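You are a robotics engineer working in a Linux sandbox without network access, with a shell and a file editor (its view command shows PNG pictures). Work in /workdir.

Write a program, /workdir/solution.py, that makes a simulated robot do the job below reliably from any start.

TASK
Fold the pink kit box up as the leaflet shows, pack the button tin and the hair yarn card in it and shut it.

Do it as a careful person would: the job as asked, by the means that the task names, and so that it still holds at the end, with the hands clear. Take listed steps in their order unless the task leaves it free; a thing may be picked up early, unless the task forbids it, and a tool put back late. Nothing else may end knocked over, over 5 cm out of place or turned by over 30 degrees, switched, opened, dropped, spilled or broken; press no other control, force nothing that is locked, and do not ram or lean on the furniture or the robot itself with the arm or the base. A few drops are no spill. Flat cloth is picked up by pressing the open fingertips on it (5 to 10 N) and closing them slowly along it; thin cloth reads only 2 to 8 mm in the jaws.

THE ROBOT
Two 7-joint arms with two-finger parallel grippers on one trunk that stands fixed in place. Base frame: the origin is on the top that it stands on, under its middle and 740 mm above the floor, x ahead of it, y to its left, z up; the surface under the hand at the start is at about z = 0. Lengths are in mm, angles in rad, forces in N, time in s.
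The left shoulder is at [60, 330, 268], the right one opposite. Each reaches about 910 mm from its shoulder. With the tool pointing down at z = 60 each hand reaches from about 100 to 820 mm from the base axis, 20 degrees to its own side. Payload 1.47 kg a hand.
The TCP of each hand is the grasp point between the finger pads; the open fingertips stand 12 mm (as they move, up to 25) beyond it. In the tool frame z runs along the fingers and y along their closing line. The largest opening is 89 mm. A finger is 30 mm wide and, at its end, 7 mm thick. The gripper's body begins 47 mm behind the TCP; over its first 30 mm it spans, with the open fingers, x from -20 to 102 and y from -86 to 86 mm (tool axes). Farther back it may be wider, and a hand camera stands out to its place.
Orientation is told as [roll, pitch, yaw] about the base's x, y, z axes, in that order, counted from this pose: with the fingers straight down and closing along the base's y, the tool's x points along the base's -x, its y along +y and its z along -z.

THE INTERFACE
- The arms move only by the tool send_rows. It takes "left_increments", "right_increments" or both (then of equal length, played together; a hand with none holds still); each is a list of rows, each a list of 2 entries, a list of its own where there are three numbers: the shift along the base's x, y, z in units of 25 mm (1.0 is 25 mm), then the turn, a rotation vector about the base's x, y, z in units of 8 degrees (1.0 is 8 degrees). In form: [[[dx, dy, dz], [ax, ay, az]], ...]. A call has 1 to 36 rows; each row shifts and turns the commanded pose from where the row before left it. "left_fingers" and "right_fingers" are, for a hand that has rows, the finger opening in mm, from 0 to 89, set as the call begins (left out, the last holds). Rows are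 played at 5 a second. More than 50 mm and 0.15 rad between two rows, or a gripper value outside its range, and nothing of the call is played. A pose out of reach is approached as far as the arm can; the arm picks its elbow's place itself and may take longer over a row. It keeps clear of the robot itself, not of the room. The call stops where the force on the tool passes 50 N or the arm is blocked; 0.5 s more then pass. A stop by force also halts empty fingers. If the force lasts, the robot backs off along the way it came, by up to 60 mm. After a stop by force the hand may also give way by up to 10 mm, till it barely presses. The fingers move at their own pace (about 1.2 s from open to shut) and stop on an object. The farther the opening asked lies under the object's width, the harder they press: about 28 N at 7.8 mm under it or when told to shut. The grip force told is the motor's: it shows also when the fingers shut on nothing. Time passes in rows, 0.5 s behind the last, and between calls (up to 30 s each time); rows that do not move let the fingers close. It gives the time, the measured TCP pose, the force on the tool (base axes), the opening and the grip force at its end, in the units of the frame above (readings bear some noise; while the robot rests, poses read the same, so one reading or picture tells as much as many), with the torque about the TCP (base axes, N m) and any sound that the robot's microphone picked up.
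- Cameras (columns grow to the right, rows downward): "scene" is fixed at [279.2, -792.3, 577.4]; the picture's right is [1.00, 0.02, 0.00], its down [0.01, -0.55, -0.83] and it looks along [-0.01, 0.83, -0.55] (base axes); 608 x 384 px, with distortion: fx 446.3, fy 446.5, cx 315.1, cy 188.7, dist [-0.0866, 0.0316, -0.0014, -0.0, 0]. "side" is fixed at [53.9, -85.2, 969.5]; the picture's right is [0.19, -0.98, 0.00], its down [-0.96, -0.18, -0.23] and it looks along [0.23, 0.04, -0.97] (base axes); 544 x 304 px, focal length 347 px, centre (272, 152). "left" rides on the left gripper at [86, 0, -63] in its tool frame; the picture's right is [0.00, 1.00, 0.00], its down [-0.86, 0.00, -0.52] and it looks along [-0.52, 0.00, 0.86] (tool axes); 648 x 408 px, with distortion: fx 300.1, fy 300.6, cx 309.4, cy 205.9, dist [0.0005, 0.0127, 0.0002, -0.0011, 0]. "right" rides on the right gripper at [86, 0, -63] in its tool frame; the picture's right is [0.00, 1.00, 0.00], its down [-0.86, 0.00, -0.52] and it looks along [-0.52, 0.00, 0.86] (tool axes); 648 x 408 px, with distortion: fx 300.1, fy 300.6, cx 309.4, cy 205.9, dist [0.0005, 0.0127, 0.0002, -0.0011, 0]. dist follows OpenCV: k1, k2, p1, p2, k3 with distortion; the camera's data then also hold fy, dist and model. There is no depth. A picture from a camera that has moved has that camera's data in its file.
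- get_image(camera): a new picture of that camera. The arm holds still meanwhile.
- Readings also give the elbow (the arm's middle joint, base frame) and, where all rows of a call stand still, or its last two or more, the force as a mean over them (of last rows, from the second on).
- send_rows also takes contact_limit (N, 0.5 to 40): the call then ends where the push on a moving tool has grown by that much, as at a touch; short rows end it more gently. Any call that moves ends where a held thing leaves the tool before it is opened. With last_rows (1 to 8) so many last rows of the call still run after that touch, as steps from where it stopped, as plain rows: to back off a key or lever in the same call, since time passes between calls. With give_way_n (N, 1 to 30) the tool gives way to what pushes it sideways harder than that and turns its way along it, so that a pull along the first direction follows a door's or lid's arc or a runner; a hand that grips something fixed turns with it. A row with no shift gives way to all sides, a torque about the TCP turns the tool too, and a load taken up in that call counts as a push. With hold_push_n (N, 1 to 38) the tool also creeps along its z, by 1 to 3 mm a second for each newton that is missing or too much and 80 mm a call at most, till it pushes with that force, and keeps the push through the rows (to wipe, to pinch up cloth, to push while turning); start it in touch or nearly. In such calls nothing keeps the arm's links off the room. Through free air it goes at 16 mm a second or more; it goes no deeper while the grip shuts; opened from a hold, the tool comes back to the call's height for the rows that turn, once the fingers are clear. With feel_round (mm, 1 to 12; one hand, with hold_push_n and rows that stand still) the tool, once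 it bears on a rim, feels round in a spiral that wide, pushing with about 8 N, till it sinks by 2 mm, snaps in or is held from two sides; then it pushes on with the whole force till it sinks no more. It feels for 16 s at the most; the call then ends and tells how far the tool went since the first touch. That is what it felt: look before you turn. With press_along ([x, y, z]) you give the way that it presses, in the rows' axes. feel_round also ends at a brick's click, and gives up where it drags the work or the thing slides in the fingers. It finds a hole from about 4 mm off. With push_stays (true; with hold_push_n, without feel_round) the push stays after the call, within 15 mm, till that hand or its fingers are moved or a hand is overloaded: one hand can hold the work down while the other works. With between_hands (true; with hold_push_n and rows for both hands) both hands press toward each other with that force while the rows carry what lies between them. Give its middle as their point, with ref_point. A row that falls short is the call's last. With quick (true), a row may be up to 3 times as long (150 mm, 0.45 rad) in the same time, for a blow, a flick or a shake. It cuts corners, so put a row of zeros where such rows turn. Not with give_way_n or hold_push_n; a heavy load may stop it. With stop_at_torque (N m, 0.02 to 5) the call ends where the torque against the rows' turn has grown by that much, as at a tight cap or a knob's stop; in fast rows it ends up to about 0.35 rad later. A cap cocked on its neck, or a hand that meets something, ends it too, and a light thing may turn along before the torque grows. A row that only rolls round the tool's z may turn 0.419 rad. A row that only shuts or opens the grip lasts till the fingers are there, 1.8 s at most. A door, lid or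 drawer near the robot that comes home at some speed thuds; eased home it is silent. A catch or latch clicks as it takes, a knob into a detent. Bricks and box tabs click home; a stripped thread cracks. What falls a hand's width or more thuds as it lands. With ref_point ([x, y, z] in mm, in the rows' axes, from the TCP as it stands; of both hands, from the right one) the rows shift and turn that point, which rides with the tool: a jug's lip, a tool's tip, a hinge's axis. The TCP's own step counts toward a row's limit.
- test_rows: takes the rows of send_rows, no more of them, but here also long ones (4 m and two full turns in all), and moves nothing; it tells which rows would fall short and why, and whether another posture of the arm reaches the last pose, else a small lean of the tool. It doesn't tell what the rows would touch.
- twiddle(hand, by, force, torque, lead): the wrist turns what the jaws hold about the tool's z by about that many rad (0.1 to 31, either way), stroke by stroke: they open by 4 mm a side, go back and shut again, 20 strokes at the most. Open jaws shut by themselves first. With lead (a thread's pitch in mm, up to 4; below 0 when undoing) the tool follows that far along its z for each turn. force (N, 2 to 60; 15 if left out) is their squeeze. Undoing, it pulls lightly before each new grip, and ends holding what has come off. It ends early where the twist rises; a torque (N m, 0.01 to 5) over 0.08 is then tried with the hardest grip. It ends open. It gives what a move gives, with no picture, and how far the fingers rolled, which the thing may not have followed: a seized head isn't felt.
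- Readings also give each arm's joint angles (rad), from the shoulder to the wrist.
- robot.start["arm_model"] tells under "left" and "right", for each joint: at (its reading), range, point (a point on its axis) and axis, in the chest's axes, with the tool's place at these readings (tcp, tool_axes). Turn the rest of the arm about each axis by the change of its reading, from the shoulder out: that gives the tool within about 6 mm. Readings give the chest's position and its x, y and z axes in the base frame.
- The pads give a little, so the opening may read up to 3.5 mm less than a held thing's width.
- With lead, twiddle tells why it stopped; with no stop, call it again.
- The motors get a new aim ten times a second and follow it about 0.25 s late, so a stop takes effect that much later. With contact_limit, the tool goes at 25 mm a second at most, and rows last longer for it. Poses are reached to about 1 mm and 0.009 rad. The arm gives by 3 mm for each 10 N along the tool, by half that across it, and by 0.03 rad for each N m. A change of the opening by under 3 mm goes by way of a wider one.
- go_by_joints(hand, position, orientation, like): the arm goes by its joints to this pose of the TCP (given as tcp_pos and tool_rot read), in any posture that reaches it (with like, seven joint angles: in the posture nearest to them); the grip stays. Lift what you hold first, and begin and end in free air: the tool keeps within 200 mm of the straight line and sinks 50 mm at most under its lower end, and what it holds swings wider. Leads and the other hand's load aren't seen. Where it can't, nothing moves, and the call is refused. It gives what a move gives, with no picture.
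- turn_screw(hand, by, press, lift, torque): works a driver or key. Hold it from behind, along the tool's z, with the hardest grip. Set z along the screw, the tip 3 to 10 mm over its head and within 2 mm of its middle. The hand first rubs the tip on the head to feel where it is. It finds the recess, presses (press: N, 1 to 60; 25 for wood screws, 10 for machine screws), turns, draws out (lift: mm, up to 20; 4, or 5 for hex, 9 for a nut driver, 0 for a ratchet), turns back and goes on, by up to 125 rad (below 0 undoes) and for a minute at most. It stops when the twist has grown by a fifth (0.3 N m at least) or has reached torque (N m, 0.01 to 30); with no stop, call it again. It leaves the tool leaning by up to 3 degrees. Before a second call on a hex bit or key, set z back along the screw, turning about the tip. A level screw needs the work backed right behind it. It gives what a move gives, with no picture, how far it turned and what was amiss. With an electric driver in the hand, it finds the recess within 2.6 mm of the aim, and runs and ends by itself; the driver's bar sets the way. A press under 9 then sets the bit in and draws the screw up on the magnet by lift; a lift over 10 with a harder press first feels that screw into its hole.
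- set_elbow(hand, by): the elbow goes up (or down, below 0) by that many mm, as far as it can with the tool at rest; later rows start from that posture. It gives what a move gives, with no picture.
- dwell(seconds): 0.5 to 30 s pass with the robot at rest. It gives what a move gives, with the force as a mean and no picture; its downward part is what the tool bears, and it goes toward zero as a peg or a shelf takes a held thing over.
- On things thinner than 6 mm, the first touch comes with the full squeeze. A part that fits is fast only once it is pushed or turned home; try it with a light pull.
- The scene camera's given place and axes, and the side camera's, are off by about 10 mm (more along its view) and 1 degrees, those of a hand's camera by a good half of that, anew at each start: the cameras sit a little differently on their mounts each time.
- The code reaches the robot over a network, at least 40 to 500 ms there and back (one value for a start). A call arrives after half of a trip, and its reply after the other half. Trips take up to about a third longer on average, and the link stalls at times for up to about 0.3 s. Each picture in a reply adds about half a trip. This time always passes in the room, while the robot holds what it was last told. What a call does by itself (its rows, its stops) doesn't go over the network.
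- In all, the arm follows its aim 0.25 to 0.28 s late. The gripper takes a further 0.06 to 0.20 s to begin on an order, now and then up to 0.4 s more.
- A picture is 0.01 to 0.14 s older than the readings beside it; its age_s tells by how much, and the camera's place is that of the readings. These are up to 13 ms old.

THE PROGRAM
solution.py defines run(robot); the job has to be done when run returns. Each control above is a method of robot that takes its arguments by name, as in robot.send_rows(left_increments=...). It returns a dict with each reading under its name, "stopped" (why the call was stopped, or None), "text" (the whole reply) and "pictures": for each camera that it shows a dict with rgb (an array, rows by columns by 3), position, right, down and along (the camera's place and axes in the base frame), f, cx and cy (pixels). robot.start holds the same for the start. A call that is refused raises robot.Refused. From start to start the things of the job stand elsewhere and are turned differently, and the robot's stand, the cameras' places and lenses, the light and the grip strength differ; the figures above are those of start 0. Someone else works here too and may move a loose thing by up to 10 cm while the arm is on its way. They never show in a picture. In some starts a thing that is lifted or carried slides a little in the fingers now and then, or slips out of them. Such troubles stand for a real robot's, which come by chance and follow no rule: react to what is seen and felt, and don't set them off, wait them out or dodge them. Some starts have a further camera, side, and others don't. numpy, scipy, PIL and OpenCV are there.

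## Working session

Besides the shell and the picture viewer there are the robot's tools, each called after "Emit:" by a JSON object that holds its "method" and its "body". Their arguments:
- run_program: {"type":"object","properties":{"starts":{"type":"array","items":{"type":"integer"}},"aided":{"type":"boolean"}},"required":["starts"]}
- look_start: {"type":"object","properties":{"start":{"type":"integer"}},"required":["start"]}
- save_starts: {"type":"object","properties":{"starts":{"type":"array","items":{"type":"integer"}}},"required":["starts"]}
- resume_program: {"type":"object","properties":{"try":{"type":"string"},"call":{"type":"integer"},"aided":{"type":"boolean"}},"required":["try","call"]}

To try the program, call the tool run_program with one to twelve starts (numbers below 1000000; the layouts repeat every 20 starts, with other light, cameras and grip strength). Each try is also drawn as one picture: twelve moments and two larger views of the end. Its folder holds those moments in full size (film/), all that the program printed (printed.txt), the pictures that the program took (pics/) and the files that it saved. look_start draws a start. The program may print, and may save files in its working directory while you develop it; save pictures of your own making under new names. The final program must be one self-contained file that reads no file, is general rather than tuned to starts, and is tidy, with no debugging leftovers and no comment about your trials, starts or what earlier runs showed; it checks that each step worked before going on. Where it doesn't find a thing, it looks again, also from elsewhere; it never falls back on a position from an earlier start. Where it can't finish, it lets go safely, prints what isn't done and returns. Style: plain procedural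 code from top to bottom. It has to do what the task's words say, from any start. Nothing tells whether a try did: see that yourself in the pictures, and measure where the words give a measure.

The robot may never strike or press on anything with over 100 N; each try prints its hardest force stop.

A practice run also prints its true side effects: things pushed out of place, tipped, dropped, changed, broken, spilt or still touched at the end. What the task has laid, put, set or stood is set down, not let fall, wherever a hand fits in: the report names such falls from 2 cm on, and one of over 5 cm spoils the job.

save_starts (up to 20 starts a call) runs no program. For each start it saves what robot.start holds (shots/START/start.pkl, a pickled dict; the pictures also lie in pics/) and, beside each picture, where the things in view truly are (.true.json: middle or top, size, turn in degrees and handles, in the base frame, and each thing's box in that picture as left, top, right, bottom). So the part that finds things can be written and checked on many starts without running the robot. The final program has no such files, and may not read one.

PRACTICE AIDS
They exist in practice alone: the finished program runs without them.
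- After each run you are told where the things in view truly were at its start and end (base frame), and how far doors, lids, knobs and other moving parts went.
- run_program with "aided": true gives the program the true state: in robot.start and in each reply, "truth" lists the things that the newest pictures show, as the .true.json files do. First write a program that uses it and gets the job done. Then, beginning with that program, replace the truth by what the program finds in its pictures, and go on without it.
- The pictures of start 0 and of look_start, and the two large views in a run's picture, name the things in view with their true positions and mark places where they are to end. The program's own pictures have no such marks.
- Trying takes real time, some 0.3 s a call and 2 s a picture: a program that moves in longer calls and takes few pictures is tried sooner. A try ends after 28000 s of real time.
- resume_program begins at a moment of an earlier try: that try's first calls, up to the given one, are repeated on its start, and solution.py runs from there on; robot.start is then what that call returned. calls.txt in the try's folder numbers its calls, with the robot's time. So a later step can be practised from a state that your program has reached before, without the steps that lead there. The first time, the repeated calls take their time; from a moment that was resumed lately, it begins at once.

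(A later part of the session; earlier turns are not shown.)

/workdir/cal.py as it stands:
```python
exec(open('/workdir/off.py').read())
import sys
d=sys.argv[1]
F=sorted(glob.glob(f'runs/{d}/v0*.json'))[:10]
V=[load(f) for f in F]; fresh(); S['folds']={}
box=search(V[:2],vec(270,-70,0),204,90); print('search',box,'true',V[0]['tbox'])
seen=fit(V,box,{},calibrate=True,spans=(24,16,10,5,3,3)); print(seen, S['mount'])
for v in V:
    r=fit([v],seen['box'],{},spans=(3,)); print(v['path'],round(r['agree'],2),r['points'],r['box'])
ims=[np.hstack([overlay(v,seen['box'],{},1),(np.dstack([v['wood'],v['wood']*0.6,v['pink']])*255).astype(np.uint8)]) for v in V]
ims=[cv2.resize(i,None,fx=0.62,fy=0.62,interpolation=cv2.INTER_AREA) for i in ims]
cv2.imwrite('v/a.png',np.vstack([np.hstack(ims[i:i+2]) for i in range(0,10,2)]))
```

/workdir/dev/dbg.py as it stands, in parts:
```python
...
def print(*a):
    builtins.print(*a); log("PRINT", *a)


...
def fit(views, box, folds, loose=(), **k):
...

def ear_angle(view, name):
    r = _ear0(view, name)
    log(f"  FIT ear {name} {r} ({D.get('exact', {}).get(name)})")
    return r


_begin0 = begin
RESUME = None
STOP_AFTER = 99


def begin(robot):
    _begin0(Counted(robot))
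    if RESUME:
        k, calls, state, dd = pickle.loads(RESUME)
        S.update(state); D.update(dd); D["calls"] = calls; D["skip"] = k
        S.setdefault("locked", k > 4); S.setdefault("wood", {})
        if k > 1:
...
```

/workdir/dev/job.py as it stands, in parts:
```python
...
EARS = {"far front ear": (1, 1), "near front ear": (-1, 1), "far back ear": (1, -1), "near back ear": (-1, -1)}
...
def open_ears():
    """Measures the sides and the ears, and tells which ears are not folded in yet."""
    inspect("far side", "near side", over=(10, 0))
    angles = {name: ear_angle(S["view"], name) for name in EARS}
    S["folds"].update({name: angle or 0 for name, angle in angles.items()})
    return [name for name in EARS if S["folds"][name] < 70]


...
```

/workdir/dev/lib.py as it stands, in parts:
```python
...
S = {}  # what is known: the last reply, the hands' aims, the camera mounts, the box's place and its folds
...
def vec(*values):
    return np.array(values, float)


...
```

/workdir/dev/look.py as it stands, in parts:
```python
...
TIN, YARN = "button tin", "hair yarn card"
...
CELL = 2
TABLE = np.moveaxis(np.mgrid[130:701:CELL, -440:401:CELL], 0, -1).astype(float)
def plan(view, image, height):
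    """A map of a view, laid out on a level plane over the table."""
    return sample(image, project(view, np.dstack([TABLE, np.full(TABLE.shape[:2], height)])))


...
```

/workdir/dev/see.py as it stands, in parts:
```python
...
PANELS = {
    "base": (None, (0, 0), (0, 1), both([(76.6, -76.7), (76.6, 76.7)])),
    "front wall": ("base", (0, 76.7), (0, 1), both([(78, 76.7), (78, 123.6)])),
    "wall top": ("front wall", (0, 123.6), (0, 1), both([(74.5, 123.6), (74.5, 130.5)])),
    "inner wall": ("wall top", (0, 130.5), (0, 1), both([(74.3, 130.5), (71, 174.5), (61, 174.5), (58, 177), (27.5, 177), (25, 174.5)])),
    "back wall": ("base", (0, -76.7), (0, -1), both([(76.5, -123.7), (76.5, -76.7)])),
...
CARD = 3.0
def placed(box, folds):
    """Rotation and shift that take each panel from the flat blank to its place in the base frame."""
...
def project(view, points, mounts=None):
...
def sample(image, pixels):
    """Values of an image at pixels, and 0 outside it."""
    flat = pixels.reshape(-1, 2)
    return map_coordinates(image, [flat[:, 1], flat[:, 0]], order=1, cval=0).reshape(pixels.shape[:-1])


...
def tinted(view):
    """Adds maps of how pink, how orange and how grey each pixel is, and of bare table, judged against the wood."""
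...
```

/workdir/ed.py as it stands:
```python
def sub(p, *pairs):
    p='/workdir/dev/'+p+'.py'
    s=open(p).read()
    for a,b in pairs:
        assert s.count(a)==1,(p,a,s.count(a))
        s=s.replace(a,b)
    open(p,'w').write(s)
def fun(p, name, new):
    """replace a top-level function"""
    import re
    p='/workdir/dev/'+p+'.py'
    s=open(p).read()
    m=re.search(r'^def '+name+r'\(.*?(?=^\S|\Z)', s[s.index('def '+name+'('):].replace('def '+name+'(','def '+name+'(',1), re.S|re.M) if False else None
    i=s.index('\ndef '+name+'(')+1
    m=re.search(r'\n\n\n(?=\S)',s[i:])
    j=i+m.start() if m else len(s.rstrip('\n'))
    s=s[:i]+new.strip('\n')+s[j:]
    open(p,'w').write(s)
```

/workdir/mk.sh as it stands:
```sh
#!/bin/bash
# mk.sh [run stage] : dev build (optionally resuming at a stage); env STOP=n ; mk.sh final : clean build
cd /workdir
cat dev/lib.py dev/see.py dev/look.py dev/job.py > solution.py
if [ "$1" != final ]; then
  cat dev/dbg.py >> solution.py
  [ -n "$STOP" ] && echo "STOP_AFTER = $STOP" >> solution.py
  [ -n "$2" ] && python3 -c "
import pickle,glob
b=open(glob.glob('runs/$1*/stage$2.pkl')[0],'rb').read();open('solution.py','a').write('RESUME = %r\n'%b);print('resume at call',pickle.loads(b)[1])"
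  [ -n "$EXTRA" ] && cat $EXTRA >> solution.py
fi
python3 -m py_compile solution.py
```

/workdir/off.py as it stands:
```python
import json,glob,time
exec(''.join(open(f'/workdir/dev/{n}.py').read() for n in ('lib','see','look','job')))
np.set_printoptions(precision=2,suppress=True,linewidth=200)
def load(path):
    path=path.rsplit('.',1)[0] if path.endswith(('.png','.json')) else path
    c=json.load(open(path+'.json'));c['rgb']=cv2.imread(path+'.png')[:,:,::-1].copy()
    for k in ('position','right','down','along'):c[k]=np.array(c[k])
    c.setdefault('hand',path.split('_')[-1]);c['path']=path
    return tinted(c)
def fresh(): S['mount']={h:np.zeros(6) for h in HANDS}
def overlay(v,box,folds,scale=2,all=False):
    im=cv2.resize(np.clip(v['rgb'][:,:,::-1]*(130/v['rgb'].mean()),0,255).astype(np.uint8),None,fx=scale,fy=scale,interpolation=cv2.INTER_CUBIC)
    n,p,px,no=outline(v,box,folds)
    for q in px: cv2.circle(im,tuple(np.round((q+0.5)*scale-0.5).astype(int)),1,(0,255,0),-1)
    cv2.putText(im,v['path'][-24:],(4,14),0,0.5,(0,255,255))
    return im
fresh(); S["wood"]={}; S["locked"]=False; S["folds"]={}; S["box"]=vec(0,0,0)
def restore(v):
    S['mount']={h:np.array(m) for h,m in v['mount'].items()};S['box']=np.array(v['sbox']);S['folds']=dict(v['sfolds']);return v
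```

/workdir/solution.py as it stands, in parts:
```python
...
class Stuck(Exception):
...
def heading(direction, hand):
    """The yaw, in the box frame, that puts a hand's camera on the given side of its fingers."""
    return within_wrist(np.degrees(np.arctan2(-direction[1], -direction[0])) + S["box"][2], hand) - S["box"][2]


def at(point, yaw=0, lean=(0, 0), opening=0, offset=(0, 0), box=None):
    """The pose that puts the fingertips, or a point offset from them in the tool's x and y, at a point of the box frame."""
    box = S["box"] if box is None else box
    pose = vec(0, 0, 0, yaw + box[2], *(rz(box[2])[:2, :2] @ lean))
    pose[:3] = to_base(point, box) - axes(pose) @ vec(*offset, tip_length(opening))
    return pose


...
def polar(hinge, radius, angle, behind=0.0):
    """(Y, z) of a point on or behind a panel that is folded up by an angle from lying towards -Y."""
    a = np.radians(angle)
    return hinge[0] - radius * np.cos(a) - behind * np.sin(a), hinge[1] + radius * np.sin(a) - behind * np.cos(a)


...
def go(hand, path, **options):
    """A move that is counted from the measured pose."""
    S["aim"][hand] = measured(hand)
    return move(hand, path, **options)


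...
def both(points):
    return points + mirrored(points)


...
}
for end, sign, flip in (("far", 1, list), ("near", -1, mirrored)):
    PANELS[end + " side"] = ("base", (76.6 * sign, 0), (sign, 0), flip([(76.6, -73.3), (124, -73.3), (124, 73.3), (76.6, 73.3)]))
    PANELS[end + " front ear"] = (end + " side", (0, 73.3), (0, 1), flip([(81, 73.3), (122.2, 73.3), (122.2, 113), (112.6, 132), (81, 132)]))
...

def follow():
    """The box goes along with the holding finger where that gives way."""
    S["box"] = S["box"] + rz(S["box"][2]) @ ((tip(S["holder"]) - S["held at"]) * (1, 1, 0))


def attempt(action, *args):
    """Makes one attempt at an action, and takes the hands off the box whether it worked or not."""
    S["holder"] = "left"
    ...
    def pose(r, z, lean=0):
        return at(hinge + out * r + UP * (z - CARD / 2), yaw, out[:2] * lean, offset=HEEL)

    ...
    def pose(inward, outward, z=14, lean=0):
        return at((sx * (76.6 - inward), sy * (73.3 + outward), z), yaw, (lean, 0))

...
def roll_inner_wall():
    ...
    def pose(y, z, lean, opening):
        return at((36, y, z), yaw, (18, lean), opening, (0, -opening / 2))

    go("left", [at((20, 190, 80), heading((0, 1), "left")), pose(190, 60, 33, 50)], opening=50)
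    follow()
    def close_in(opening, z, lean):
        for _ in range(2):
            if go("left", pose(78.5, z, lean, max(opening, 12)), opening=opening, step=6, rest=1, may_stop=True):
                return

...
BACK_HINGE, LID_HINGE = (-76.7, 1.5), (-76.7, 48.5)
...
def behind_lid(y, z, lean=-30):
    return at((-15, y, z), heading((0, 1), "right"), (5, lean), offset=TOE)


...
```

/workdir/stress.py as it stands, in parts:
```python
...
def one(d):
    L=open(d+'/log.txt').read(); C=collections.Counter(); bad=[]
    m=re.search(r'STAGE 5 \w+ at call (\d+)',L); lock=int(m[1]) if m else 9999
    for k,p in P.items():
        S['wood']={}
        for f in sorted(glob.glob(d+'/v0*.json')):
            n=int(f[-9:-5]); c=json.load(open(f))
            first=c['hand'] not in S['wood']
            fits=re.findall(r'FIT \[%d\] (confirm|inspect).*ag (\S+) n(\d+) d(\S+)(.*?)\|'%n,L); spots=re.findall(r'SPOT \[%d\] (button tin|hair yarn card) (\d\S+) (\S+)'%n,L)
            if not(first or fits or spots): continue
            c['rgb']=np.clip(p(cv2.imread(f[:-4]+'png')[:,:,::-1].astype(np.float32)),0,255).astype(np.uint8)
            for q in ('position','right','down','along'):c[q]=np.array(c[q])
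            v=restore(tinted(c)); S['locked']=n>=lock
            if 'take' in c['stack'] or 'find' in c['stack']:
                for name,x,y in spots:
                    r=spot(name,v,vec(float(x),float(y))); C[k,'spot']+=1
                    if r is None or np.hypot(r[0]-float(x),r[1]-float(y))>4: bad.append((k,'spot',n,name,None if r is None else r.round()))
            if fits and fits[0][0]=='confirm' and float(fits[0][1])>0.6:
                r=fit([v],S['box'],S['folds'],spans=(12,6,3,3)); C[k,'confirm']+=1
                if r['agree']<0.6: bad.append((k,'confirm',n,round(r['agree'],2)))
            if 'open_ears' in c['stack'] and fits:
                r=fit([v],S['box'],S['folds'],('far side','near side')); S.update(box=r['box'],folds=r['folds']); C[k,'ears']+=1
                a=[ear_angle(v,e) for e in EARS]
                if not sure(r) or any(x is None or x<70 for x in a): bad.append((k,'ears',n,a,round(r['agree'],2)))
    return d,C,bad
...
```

```bash
cd /workdir; cat > ears.py <<'E'
exec(open('/workdir/off.py').read())
import sys
def curve(view,name):
    sx, sy = np.sign(PANELS[name][3][0])
    strips = np.array([[(sx * 122, sy * y, CARD / 2 + aside) for y in range(84, 109)] for aside in (-4.5, 0, 4.5)])
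    angles, scores = np.arange(-30, 131), []
    for angle in angles:
        R, t = placed(S["box"], {**S["folds"], name: angle})[name]
        one, edge, another = sample(np.maximum(view["pink"], view["wood"]), project(view, strips @ R.T + t)).mean(1)
        scores.append(min(one, another) - edge)
    return angles,np.array(scores)
rows=[]
for d in sorted(glob.glob('runs/05[367]*')):
    S['wood']={}; 
    F=sorted(glob.glob(d+'/v0*.json')); load(F[0])
    for f in F:
        c=json.load(open(f))
        if 'fold_ears' in c['stack'] and 'inspect' in c['stack'] and 'bring_box' not in c['stack'] and 'keep_clear' not in c['stack']:
            v=restore(load(f)); r=fit([v],S['box'],S['folds'],('far side','near side')); S.update(box=r['box'],folds=r['folds'])
            for k,e in enumerate(EARS):
                a,s=curve(v,e); rows.append([k,c['tfolds'].get(e,np.nan),s[a>=70].max(),s[a<60].max(),a[a<60][s[a<60].argmax()],'open_ears' in c['stack'],int(d.split('start')[1])])
R=np.array(rows,float)
for k,e in enumerate(EARS):
    A=R[(R[:,0]==k)&((R[:,5]==1)|(k<2))]; B=R[(R[:,0]==k)&(R[:,5]==0)&(k>=2)]
    print(e,len(A),'folded: own',np.percentile(A[:,2],[0,5,50]),'rival',np.percentile(A[:,3],[50,95,100]),'margin',np.sort(A[:,2]-A[:,3])[:5], 'rival at',np.percentile(A[:,4],[5,50,95]))
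    if len(B): print('    open: folded-score',np.percentile(B[:,2],[50,95,100]),'own',np.percentile(B[:,3],[0,5,50]))
E
python3 ears.py; python3 - <<'E'
import cv2,numpy as np
a=cv2.imread('/workdir/runs/057_start53/v0254.png')[20:300,120:520]
cv2.imwrite('/workdir/v/a.png',cv2.resize(np.clip(a*1.3,0,255).astype(np.uint8),None,fx=2.5,fy=2.5,interpolation=cv2.INTER_CUBIC))
E
```

```text
far front ear 72 folded: own [0.02 0.39 0.44] rival [0.21 0.39 0.43] margin [-0.22 -0.21  0.04  0.05  0.06] rival at [-2.  6. 20.]
near front ear 72 folded: own [0.07 0.58 0.66] rival [0.   0.03 0.04] margin [0.04 0.08 0.57 0.57 0.57] rival at [-30.   33.5  54. ]
far back ear 36 folded: own [0.52 0.54 0.59] rival [0.28 0.39 0.42] margin [0.15 0.16 0.19 0.21 0.22] rival at [1.25 4.   8.5 ]
    open: folded-score [0.02 0.04 0.62] own [0.01 0.01 0.08]
near back ear 36 folded: own [0.   0.63 0.68] rival [0.01 0.04 0.81] margin [-0.81  0.62  0.63  0.63  0.63] rival at [31.75 37.   51.25]
    open: folded-score [0.03 0.05 0.06] own [0.01 0.01 0.02]
```

View /workdir/v/a.png

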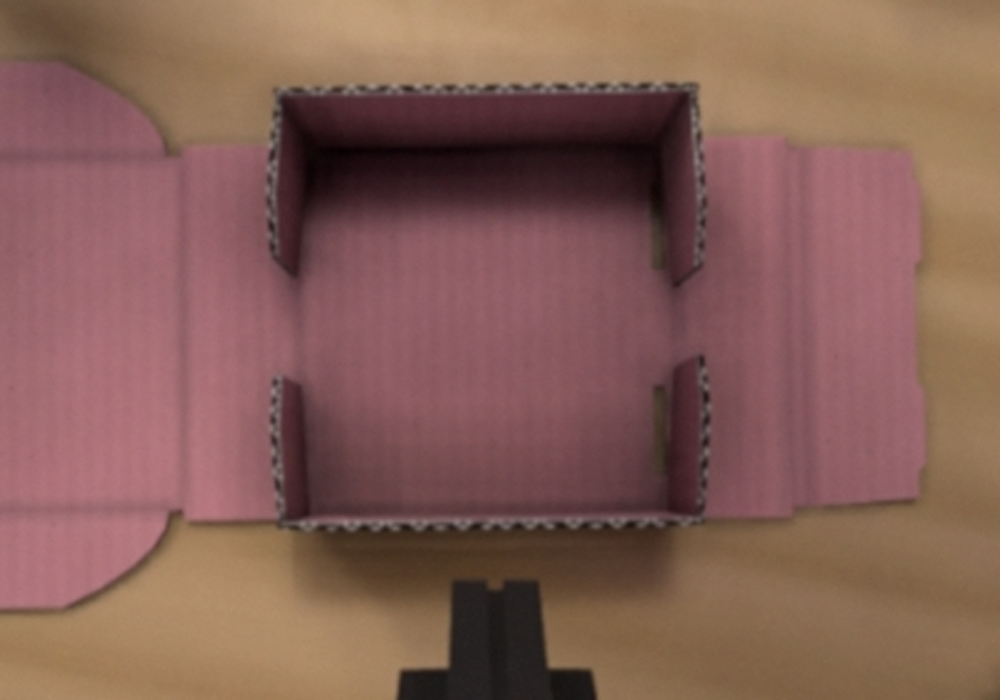

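```bash
cd /workdir; python3 - <<'E'
exec(open('/workdir/ed.py').read())
fun('see','ear_angle','''
def ear_angle(view, name):
    """The angle at which the cut top edge of an ear shows as a line that is not pink, or 0 if it shows nowhere."""
    sx, sy = np.sign(PANELS[name][3][0])
    strips = np.array([[(sx * 122, sy * y, CARD / 2 + aside) for y in range(84, 109)] for aside in (-4.5, 0, 4.5)])

    def contrast(angle):
        R, t = placed(S["box"], {**S["folds"], name: angle})[name]
        one, edge, another = sample(np.maximum(view["pink"], view["wood"]), project(view, strips @ R.T + t)).mean(1)
        return min(one, another) - edge

    for angles in (range(55, 131), range(-30, 55)):  # further out, the edge of a flat wall can look the same
        angle = max(angles, key=contrast)
        if contrast(angle) > 0.2:
            return angle
    return 0
''')
sub('job',('''    angles = {name: ear_angle(S["view"], name) for name in EARS}
    S["folds"].update({name: angle or 0 for name, angle in angles.items()})
''','''    S["folds"].update({name: ear_angle(S["view"], name) for name in EARS})
'''))
E
cat > grain.py <<'E'
exec(open('/workdir/off.py').read())
N=[]
for d in sorted(glob.glob('runs/05[367]*')):
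    for f in sorted(glob.glob(d+'/v0*.png'))[2:7:4]:
        a=cv2.imread(f).astype(np.float32); r=a-cv2.GaussianBlur(a,(0,0),2); c=r[...,0]-r[...,1]; N.append(1.48*np.median(abs(c))/1.414)
print('grain',np.percentile(N,[0,25,50,75,95,100]))
rng=np.random.default_rng(0); ims=[]
for d,n in (('057_start45',647),('057_start53',606),('057_start53',633),('057_start58',7)):
    F=[f for f in sorted(glob.glob(f'runs/{d}/v0*.png')) if int(f[-8:-4])>=n]; S['wood']={}; load(sorted(glob.glob(f'runs/{d}/v0*.png'))[0])
    row=[]
    for s in (0,5):
        v=restore(load(F[0])); v['rgb']=np.clip(v['rgb']+rng.normal(0,s,v['rgb'].shape),0,255).astype(np.uint8); tinted(v)
        t=vec(*v['things'][TIN][:2]); i,j=((t-TABLE[0,0])/CELL).astype(int)
        m=plan(v,v['grey'],19)[i-25:i+25,j-25:j+25]; c=np.dstack([plan(v,v['rgb'][...,2-k].astype(float),19) for k in range(3)])[i-25:i+25,j-25:j+25]
        row+=[c,np.dstack([m*255]*3)]
    ims.append(np.hstack(row))
cv2.imwrite('v/a.png',cv2.resize(np.vstack(ims).astype(np.uint8),None,fx=4,fy=4,interpolation=cv2.INTER_NEAREST))
E
python3 grain.py
```

```text
grain [0.45 0.46 0.47 0.47 0.48 0.48]
```

View /workdir/v/a.png

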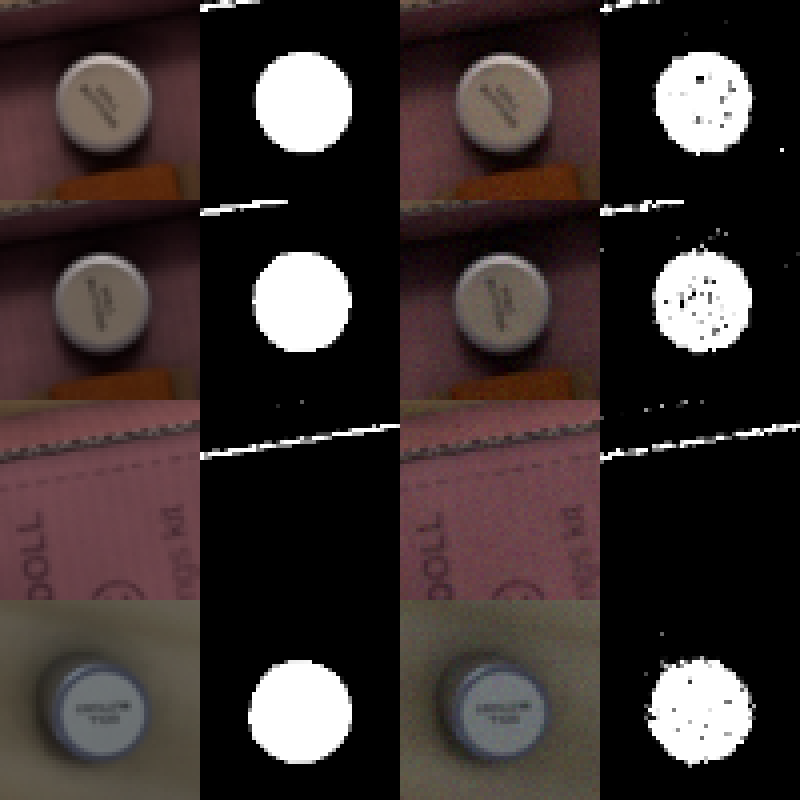

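```bash
cd /workdir; sed -i "s/if not(first or fits or spots): continue/if not(first or 'open_ears' in c['stack']): continue/" stress.py; time python3 stress.py runs/057_start{45,46,52,53,54,55,56,57,59,60,61} runs/053_start{24,38,7,17} 2>&1 | tail -20 | cut -c1-150; ./mk.sh final; wc solution.py; python3 -m pyflakes solution.py 2>&1 | head; awk 'length>140' solution.py | wc -l; grep -n "open(\|import\|truth\|start" solution.py; python3 - <<'E'
import ast,re
s=open('/workdir/solution.py').read(); t=ast.parse(s)
for n in t.body:
    for name in ([n.name] if hasattr(n,'name') else [x.id for a in getattr(n,'targets',[]) for x in ast.walk(a) if isinstance(x,ast.Name)]):
        if len(re.findall(r'\b'+name+r'\b',s))<2: print('unused',name)
E
```

```text
053_start24 ('same', 'ears', 237, [4, 0, 89, 8], np.float64(0.81))
053_start24 ('dark', 'ears', 237, [4, 0, 88, 7], np.float64(0.84))
053_start24 ('bright', 'ears', 237, [4, 0, 89, 8], np.float64(0.81))
053_start24 ('grain', 'ears', 237, [4, 0, 88, 8], np.float64(0.85))
053_start24 ('blur', 'ears', 237, [5, 0, 89, 8], np.float64(0.8))
053_start24 ('cold', 'ears', 237, [4, 0, 89, 8], np.float64(0.81))
053_start24 ('warm', 'ears', 237, [4, 0, 89, 8], np.float64(0.81))
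same {'spot': '0/0', 'confirm': '0/0', 'ears': '1/16'}
dark {'spot': '0/0', 'confirm': '0/0', 'ears': '1/16'}
bright {'spot': '0/0', 'confirm': '0/0', 'ears': '1/16'}
grain {'spot': '0/0', 'confirm': '0/0', 'ears': '1/16'}
blur {'spot': '0/0', 'confirm': '0/0', 'ears': '1/16'}
cold {'spot': '0/0', 'confirm': '0/0', 'ears': '1/16'}
warm {'spot': '0/0', 'confirm': '0/0', 'ears': '1/16'}
 1203  7157 53257 solution.py
python3.13: No module named pyflakes
6
7:from contextlib import suppress
8:from itertools import count, product
10:import cv2
11:import numpy as np
12:from scipy.ndimage import distance_transform_edt, map_coordinates
13:from scipy.spatial.transform import Rotation
212:    start, over = measured(hand), pose.copy()
214:    start[2] = max(start[2], over[2])
215:    go(hand, [start, over], rest=2, opening=opening)
1186:    S.update(robot=robot, last=robot.start, box=vec(0, 0, 0), folds={}, things={}, fallen=set(), holder="left", locked=False)
unused run
real	0m50.363s
user	1m37.851s
sys	0m0.581s
```

```bash
cd /workdir; awk 'length>130{print FILENAME":"FNR": "length": "$0}' dev/lib.py dev/see.py dev/look.py dev/job.py
```

```text
dev/see.py:18: 137:     "inner wall": ("wall top", (0, 130.5), (0, 1), both([(74.3, 130.5), (71, 174.5), (61, 174.5), (58, 177), (27.5, 177), (25, 174.5)])),
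dev/see.py:25: 141:     PANELS[end + " front ear"] = (end + " side", (0, 73.3), (0, 1), flip([(81, 73.3), (122.2, 73.3), (122.2, 113), (112.6, 132), (81, 132)]))
dev/see.py:26: 155:     PANELS[end + " back ear"] = (end + " side", (0, -73.3), (0, -1), flip([(79.5, -127.2), (112.5, -127.2), (121.7, -108), (121.7, -73.3), (79.5, -73.3)]))
dev/see.py:27: 193:     PANELS[end + " wing"] = ("lid", (71.9 * sign, 0), (sign, 0), flip([(71.9, -259), (110.5, -244), (110.5, -172), (103.5, -158), (96.5, -146.5), (85.5, -135.5), (78.5, -131.5), (71.9, -130)]))
dev/look.py:28: 131:     fingers, body = list(product((-15, 0, 15), (-42, -35, 35, 42))), [*product((-15, 15), (-80, -62, 62, 80)), (-86, 0), (-105, 0)]
dev/look.py:102: 142:     for shift, height, least in (((0, 0), 190, 0.75), ((40, -70), 250, 0.75), ((40, 90), 250, 0.7), ((90, 0), 250, 0.65), ((0, 0), 220, 0.6)):
dev/job.py:125: 139:     scoop = [pose(length * np.cos(a) + 1, 1.5 + length * np.sin(a) - lap) for a, lap in zip(np.radians([22, 35, 48, 62]), [12, 11, 10, 9])]
dev/job.py:255: 144:     for a, radius, lap in zip(np.radians([9, 18, 28, 40, 52, 65, 90, 105]), [95, 93, 92, 91, 90, 90, 90, 90], [12, 12, 12, 13, 16, 20, 27, 27]):
dev/job.py:293: 146:     way = [((-90, -30, 100), heading((-1, 0), "right")), ((-90, -30, 100), yaw), ((-60, 71, 75), yaw), ((-45, 71, 62), yaw), ((-45, 71, 58), yaw)]
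dev/job.py:373: 132:     go("right", [behind_lid(*polar(BACK_HINGE, 160, angle, 8)) for angle in (80, 65, 50, 35, 25)] + [behind_lid(-265, 70)], step=10)
```

```bash
cd /workdir; python3 - <<'E'
exec(open('/workdir/ed.py').read())
sub('see',
('(0, 1), both([(74.3, 130.5), (71, 174.5)','(0, 1),\n                   both([(74.3, 130.5), (71, 174.5)'),
('''for end, sign, flip in (("far", 1, list), ("near", -1, mirrored)):''',
'''SIDE = [(76.6, -73.3), (124, -73.3), (124, 73.3), (76.6, 73.3)]
FRONT_EAR = [(81, 73.3), (122.2, 73.3), (122.2, 113), (112.6, 132), (81, 132)]
BACK_EAR = [(79.5, -127.2), (112.5, -127.2), (121.7, -108), (121.7, -73.3), (79.5, -73.3)]
WING = [(71.9, -259), (110.5, -244), (110.5, -172), (103.5, -158), (96.5, -146.5), (85.5, -135.5), (78.5, -131.5), (71.9, -130)]
for end, sign, flip in (("far", 1, list), ("near", -1, mirrored)):'''),
('flip([(76.6, -73.3), (124, -73.3), (124, 73.3), (76.6, 73.3)])','flip(SIDE)'),
('flip([(81, 73.3), (122.2, 73.3), (122.2, 113), (112.6, 132), (81, 132)])','flip(FRONT_EAR)'),
('flip([(79.5, -127.2), (112.5, -127.2), (121.7, -108), (121.7, -73.3), (79.5, -73.3)])','flip(BACK_EAR)'),
('flip([(71.9, -259), (110.5, -244), (110.5, -172), (103.5, -158), (96.5, -146.5), (85.5, -135.5), (78.5, -131.5), (71.9, -130)])','flip(WING)'))
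sub('look',
('    fingers, body = list(product((-15, 0, 15), (-42, -35, 35, 42))), [*product((-15, 15), (-80, -62, 62, 80)), (-86, 0), (-105, 0)]',
 '    fingers = list(product((-15, 0, 15), (-42, -35, 35, 42)))\n    body = [*product((-15, 15), (-80, -62, 62, 80)), (-86, 0), (-105, 0)]'),
('    for shift, height, least in (((0, 0), 190, 0.75), ((40, -70), 250, 0.75), ((40, 90), 250, 0.7), ((90, 0), 250, 0.65), ((0, 0), 220, 0.6)):',
 '    looks = (((0, 0), 190, 0.75), ((40, -70), 250, 0.75), ((40, 90), 250, 0.7), ((90, 0), 250, 0.65), ((0, 0), 220, 0.6))\n    for shift, height, least in looks:'))
sub('job',
('    scoop = [pose(length * np.cos(a) + 1, 1.5 + length * np.sin(a) - lap) for a, lap in zip(np.radians([22, 35, 48, 62]), [12, 11, 10, 9])]',
 '    laps = zip(np.radians([22, 35, 48, 62]), [12, 11, 10, 9])\n    scoop = [pose(length * np.cos(a) + 1, 1.5 + length * np.sin(a) - lap) for a, lap in laps]'),
('''    for a, radius, lap in zip(np.radians([9, 18, 28, 40, 52, 65, 90, 105]), [95, 93, 92, 91, 90, 90, 90, 90], [12, 12, 12, 13, 16, 20, 27, 27]):
''','''    angles = np.radians([9, 18, 28, 40, 52, 65, 90, 105])
    for a, radius, lap in zip(angles, [95, 93, 92, 91, 90, 90, 90, 90], [12, 12, 12, 13, 16, 20, 27, 27]):
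'''),
('    way = [((-90, -30, 100), heading((-1, 0), "right")), ((-90, -30, 100), yaw), ((-60, 71, 75), yaw), ((-45, 71, 62), yaw), ((-45, 71, 58), yaw)]',
 '    way = [((-90, -30, 100), heading((-1, 0), "right"))]\n    way += [(point, yaw) for point in ((-90, -30, 100), (-60, 71, 75), (-45, 71, 62), (-45, 71, 58))]'),
('    go("right", [behind_lid(*polar(BACK_HINGE, 160, angle, 8)) for angle in (80, 65, 50, 35, 25)] + [behind_lid(-265, 70)], step=10)',
 '    way_back = [behind_lid(*polar(BACK_HINGE, 160, angle, 8)) for angle in (80, 65, 50, 35, 25)]\n    go("right", way_back + [behind_lid(-265, 70)], step=10)'),
('''    follow()
    def close_in(opening, z, lean):
        for _ in range(2):
            if go("left", pose(78.5, z, lean, max(opening, 12)), opening=opening, step=6, rest=1, may_stop=True):
                return

''','''    follow()
'''),
('''        return at((36, y, z), yaw, (18, lean), opening, (0, -opening / 2))

''','''        return at((36, y, z), yaw, (18, lean), opening, (0, -opening / 2))

    def close_in(opening, z, lean):
        for _ in range(2):
            if go("left", pose(78.5, z, lean, max(opening, 12)), opening=opening, step=6, rest=1, may_stop=True):
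                return

'''))
E
./mk.sh final; cp solution.py old/final_a.py; python3 cal.py 057_start58 | cut -c1-120 | head -3; sed -n '/^def roll_inner_wall/,/^def make_front/p' solution.py
```

```text
search [198. -58.  10.] true [198.0, -47.6, 9.62689724026787]
{'box': array([199.24, -47.49,   9.43]), 'folds': {}, 'agree': np.float64(0.9192073170731707), 'points': np.int64(1809),
runs/057_start58/v0005 1.0 218 [198.94 -45.78   9.53]
def roll_inner_wall():
    """One finger backs the front wall while the other rolls the inner wall over the ears and down inside."""
    yaw = heading((1, 0), "left")

    def pose(y, z, lean, opening):
        return at((36, y, z), yaw, (18, lean), opening, (0, -opening / 2))

    def close_in(opening, z, lean):
        for _ in range(2):
            if go("left", pose(78.5, z, lean, max(opening, 12)), opening=opening, step=6, rest=1, may_stop=True):
                return

    go("left", [at((20, 190, 80), heading((0, 1), "left")), pose(190, 60, 33, 50)], opening=50)
    follow()
    go("left", [pose(180, 38, 33, 50), pose(79.5, 38, 33, 50), pose(79.5, 26, 33, 50)], step=6, rest=1)
    for stage in ((42, 22, 30), (36, 19, 25), (31, 18, 19), (26, 17, 14), (21, 17, 9), (16, 17, 4), (12, 17, 0)):
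        close_in(*stage)
    for z, lean in ((19, 5), (22, 10), (25, 10)):  # lifts the tabs where they scrape on the floor short of their slots
        if width("left") > 17.5:
            close_in(0, z, lean)
    close_in(12, 17, 0)
    rise("right", 75)
    S["holder"] = "left"
    grip("left", 0)
    grip("left", 7)
    if not 6 < width("left") < 13:
        raise Setback("the inner wall is not pinched against the front wall")


def press_tabs():
    """Presses the rolled wall flat; tells how many of its tabs have clicked into their slots."""
    S["box"] = S["box"] + rz(S["box"][2]) @ (0, tip("left")[1] - 73.3, 0)
    yaw = heading((0, 1), "right")
    way = [((-90, -30, 100), heading((-1, 0), "right"))]
    way += [(point, yaw) for point in ((-90, -30, 100), (-60, 71, 75), (-45, 71, 62), (-45, 71, 58))]
    go("right", [at(point, facing, (-18, 0)) for point, facing in way], step=20)
    clicks = 0
    for _ in range(16):
        nudge("right", -2.5 * UP)
        clicks += S["last"]["text"].count("click")
        if force("right")[2] > 35:
            break
    nudge("right", 25 * UP)
    grip("left", 50)
    return clicks


def make_front_wall():
```

Emit:
{"method": "run_program", "body": {"starts": [100,101,102,103,104,105,106,107,108,109,110,111]}}

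```text
start 100: the program ran to its end; ended at 1462 s after 673 calls; force stops 0; side effects: none; picture: runs/058_start100/film.png
truly, at the start (base frame, mm): pink kit box middle [216.0, 17.0, 2.0], turned 163.0 degrees; button tin middle [448.0, 39.0, 10.0], turned -126.0 degrees; pink kit box inside top [216.0, 15.0, 3.0], turned 163.0 degrees; hair yarn card middle [381.0, -122.0, 10.0], turned -110.0 degrees; kit box leaflet middle [607.0, -152.0, 133.0], turned -99.0 degrees; pink kit box left back ear middle [282.0, -108.0, 2.0], turned to 0.0 degrees (shut 90.0, open 0.0); pink kit box left lid wing middle [244.0, -199.0, 2.0], turned to 0.0 degrees (shut 90.0, open 0.0); pink kit box left side middle [312.0, -12.0, 2.0], turned to -0.0 degrees (shut 90.0, open 0.0); thick mast rod middle [374.0, 345.0, 54.0], turned -99.0 degrees; thumb nut middle [370.0, 255.0, 8.0], turned -99.0 degrees; white mast rod middle [428.0, 337.0, 53.0], turned -99.0 degrees; pink kit box left front ear middle [342.0, 85.0, 2.0], turned to -0.0 degrees (shut 90.0, open 0.0); pink kit box inner wall middle [261.0, 164.0, 2.0], turned to 0.0 degrees (shut 90.0, open 0.0); pink kit box lid middle [159.0, -170.0, 2.0], turned to 0.0 degrees (shut 90.0, open 0.0); pink kit box wall top middle [253.0, 139.0, 2.0], turned to -0.0 degrees (shut 90.0, open 0.0); spool pin middle [320.0, 354.0, 40.0], turned -99.0 degrees
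truly, at the end (base frame, mm): pink kit box middle [340.0, -36.0, 2.0], turned -171.0 degrees; button tin middle [308.0, -43.0, 13.0], turned -180.0 degrees; pink kit box inside top [341.0, -38.0, 3.0], turned -171.0 degrees; hair yarn card middle [362.0, -36.0, 13.0], turned -81.0 degrees; white mast rod middle [428.0, 337.0, 53.0], turned -99.0 degrees; thick mast rod middle [374.0, 345.0, 54.0], turned -99.0 degrees; thumb nut middle [370.0, 255.0, 8.0], turned -99.0 degrees; spool pin middle [320.0, 354.0, 40.0], turned -99.0 degrees; pin block middle [329.0, 352.0, 10.0], turned -99.0 degrees; pink kit box left front ear middle [376.0, 44.0, 25.0], turned to 89.6 degrees (shut 90.0, open 0.0); spool pin middle [275.0, 361.0, 40.0], turned -99.0 degrees; pink kit box wall top middle [329.0, 37.0, 48.0], turned to 92.9 degrees (shut 90.0, open 0.0); thread stand leaflet middle [683.0, 453.0, 133.0], turned -99.0 degrees; pink kit box front wall middle [328.0, 40.0, 25.0], turned to 89.4 degrees (shut 90.0, open 0.0); pink kit box inner wall middle [330.0, 33.0, 25.0], turned to 86.2 degrees (shut 90.0, open 0.0); pink kit box lid flap middle [330.0, 28.0, 26.0], turned to 85.5 degrees (shut 90.0, open 0.0)
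truly, parts that move: pink kit box left back ear turns from 90 (shut) to 0 (open) degrees: 0 at the start, -71.5 to 161.3 on the way, 89.4 at the end; pink kit box left lid wing turns from 90 (shut) to 0 (open) degrees: 0 at the start, 0 to 153.7 on the way, 87.7 at the end; pink kit box left side turns from 90 (shut) to 0 (open) degrees: -0 at the start, -0 to 158.7 on the way, 89.7 at the end; pink kit box left front ear turns from 90 (shut) to 0 (open) degrees: -0 at the start, -71.5 to 159.3 on the way, 89.6 at the end; pink kit box inner wall turns from 90 (shut) to 0 (open) degrees: 0 at the start, 0 to 108.5 on the way, 86.2 at the end; pink kit box lid turns from 90 (shut) to 0 (open) degrees: 0 at the start, -0.7 to 94.5 on the way, 94.2 at the end; pink kit box wall top turns from 90 (shut) to 0 (open) degrees: -0 at the start, -1 to 97.3 on the way, 92.9 at the end; pink kit box front wall turns from 90 (shut) to 0 (open) degrees: -0 at the start, -0.1 to 90.7 on the way, 89.4 at the end
Setback: the left hand was stopped: stopped in row 4 (left hand): the force on the tool changed by as much as was asked; the commanded pose now lies on the row's line, as far along as the tool got
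The box is folded, packed and shut.

start 101: the program ran to its end; ended at 1308 s after 683 calls; force stops 0; side effects: none; picture: runs/058_start101/film.png
truly, at the start (base frame, mm): pink kit box middle [259.0, -133.0, 2.0], turned -178.0 degrees; button tin middle [468.0, -77.0, 10.0], turned -124.0 degrees; pink kit box inside top [259.0, -135.0, 3.0], turned -178.0 degrees; hair yarn card middle [438.0, -265.0, 10.0], turned -79.0 degrees; pink kit box left front ear middle [356.0, -28.0, 2.0], turned to -0.0 degrees (shut 90.0, open 0.0); pink kit box left side middle [359.0, -130.0, 2.0], turned to -0.0 degrees (shut 90.0, open 0.0); pink kit box left lid wing middle [355.0, -329.0, 2.0], turned to 0.0 degrees (shut 90.0, open 0.0); pink kit box front wall middle [256.0, -33.0, 2.0], turned to -0.0 degrees (shut 90.0, open 0.0); pink kit box wall top middle [255.0, -6.0, 2.0], turned to -0.0 degrees (shut 90.0, open 0.0); pink kit box inner wall middle [254.0, 20.0, 2.0], turned to 0.0 degrees (shut 90.0, open 0.0); pink kit box lid flap middle [267.0, -419.0, 2.0], turned to 0.0 degrees (shut 90.0, open 0.0); kit box leaflet middle [643.0, -252.0, 133.0], turned -98.0 degrees; thumb nut middle [405.0, 149.0, 8.0], turned -99.0 degrees; pink kit box lid middle [265.0, -328.0, 2.0], turned to 0.0 degrees (shut 90.0, open 0.0); pink kit box left back ear middle [362.0, -230.0, 2.0], turned to 0.0 degrees (shut 90.0, open 0.0); thread guide ring middle [279.0, 154.0, 6.0], turned -99.0 degrees
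truly, at the end (base frame, mm): pink kit box middle [339.0, -38.0, 2.0], turned -171.0 degrees; button tin middle [307.0, -47.0, 13.0], turned -129.0 degrees; pink kit box inside top [340.0, -40.0, 3.0], turned -171.0 degrees; hair yarn card middle [362.0, -41.0, 13.0], turned 99.0 degrees; white mast rod middle [464.0, 231.0, 53.0], turned -99.0 degrees; thick mast rod middle [409.0, 239.0, 54.0], turned -99.0 degrees; spool pin middle [355.0, 248.0, 40.0], turned -99.0 degrees; pin block middle [365.0, 246.0, 10.0], turned -99.0 degrees; spool pin middle [310.0, 255.0, 40.0], turned -99.0 degrees; thumb nut middle [405.0, 149.0, 8.0], turned -99.0 degrees; spool pin middle [266.0, 262.0, 40.0], turned -99.0 degrees; kit box leaflet middle [643.0, -252.0, 133.0], turned -98.0 degrees; thread stand leaflet middle [719.0, 347.0, 133.0], turned -99.0 degrees; thread stand base middle [359.0, 404.0, 14.0], turned -99.0 degrees; pink kit box left front ear middle [375.0, 42.0, 25.0], turned to 89.6 degrees (shut 90.0, open 0.0); pink kit box wall top middle [328.0, 35.0, 49.0], turned to 87.8 degrees (shut 90.0, open 0.0)
truly, parts that move: pink kit box left front ear turns from 90 (shut) to 0 (open) degrees: -0 at the start, -72 to 159.5 on the way, 89.6 at the end; pink kit box left side turns from 90 (shut) to 0 (open) degrees: -0 at the start, -0 to 158.9 on the way, 89.5 at the end; pink kit box left lid wing turns from 90 (shut) to 0 (open) degrees: 0 at the start, 0 to 155.6 on the way, 89.3 at the end; pink kit box front wall turns from 90 (shut) to 0 (open) degrees: -0 at the start, -0.1 to 90.7 on the way, 89.4 at the end; pink kit box wall top turns from 90 (shut) to 0 (open) degrees: -0 at the start, -1 to 89.3 on the way, 87.8 at the end; pink kit box inner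 wall turns from 90 (shut) to 0 (open) degrees: 0 at the start, 0 to 121.6 on the way, 91.3 at the end; pink kit box lid flap turns from 90 (shut) to 0 (open) degrees: 0 at the start, 0 to 132.9 on the way, 85.7 at the end; pink kit box lid turns from 90 (shut) to 0 (open) degrees: 0 at the start, -0.4 to 94.2 on the way, 94 at the end
The box is folded, packed and shut.

start 102: the program ran to its end; ended at 1353 s after 682 calls; force stops 0; side effects: none; picture: runs/058_start102/film.png
truly, at the start (base frame, mm): pink kit box middle [285.0, -44.0, 2.0], turned -166.0 degrees; button tin middle [530.0, 62.0, 10.0], turned 52.0 degrees; pink kit box inside top [285.0, -46.0, 3.0], turned -166.0 degrees; hair yarn card middle [492.0, -146.0, 10.0], turned -65.0 degrees; thumb nut middle [440.0, 255.0, 8.0], turned -99.0 degrees; thick mast rod middle [445.0, 345.0, 54.0], turned -99.0 degrees; pink kit box left front ear middle [356.0, 80.0, 2.0], turned to -0.0 degrees (shut 90.0, open 0.0); white mast rod middle [499.0, 337.0, 53.0], turned -99.0 degrees; spool pin middle [390.0, 354.0, 40.0], turned -99.0 degrees; thread guide ring middle [315.0, 260.0, 6.0], turned -99.0 degrees; spool pin middle [346.0, 361.0, 40.0], turned -99.0 degrees; pin block middle [400.0, 352.0, 10.0], turned -99.0 degrees; pink kit box left lid wing middle [421.0, -214.0, 2.0], turned to 0.0 degrees (shut 90.0, open 0.0); pink kit box left side middle [382.0, -20.0, 2.0], turned to -0.0 degrees (shut 90.0, open 0.0); pink kit box inner wall middle [247.0, 104.0, 2.0], turned to 0.0 degrees (shut 90.0, open 0.0); pink kit box wall top middle [253.0, 79.0, 2.0], turned to -0.0 degrees (shut 90.0, open 0.0)
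truly, at the end (base frame, mm): pink kit box middle [337.0, -40.0, 2.0], turned -171.0 degrees; button tin middle [304.0, -48.0, 13.0], turned 61.0 degrees; pink kit box inside top [338.0, -42.0, 3.0], turned -171.0 degrees; hair yarn card middle [361.0, -42.0, 13.0], turned 99.0 degrees; white mast rod middle [499.0, 337.0, 53.0], turned -99.0 degrees; thick mast rod middle [445.0, 345.0, 54.0], turned -99.0 degrees; thumb nut middle [440.0, 255.0, 8.0], turned -99.0 degrees; spool pin middle [390.0, 354.0, 40.0], turned -99.0 degrees; spool pin middle [346.0, 361.0, 40.0], turned -99.0 degrees; pin block middle [400.0, 352.0, 10.0], turned -99.0 degrees; thread guide ring middle [315.0, 260.0, 6.0], turned -99.0 degrees; spool pin middle [301.0, 368.0, 40.0], turned -99.0 degrees; pink kit box left front ear middle [372.0, 40.0, 25.0], turned to 89.6 degrees (shut 90.0, open 0.0); pink kit box wall top middle [325.0, 33.0, 49.0], turned to 87.5 degrees (shut 90.0, open 0.0); pink kit box front wall middle [325.0, 36.0, 25.0], turned to 89.4 degrees (shut 90.0, open 0.0); pink kit box inner wall middle [326.0, 29.0, 26.0], turned to 91.6 degrees (shut 90.0, open 0.0)
truly, parts that move: pink kit box left front ear turns from 90 (shut) to 0 (open) degrees: -0 at the start, -73 to 160.1 on the way, 89.6 at the end; pink kit box left lid wing turns from 90 (shut) to 0 (open) degrees: 0 at the start, 0 to 155.1 on the way, 87.7 at the end; pink kit box left side turns from 90 (shut) to 0 (open) degrees: -0 at the start, -0 to 159.2 on the way, 89.4 at the end; pink kit box inner wall turns from 90 (shut) to 0 (open) degrees: 0 at the start, 0 to 128.3 on the way, 91.6 at the end; pink kit box wall top turns from 90 (shut) to 0 (open) degrees: -0 at the start, -0.9 to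 89.7 on the way, 87.5 at the end; pink kit box lid turns from 90 (shut) to 0 (open) degrees: 0 at the start, -0.9 to 93.4 on the way, 93.1 at the end; pink kit box left back ear turns from 90 (shut) to 0 (open) degrees: 0 at the start, -73 to 160.1 on the way, 89.4 at the end; pink kit box lid flap turns from 90 (shut) to 0 (open) degrees: 0 at the start, 0 to 135.6 on the way, 86.6 at the end
The box is folded, packed and shut.

start 103: the program ran to its end; ended at 1390 s after 712 calls; force stops 0; side effects: none; picture: runs/058_start103/film.png
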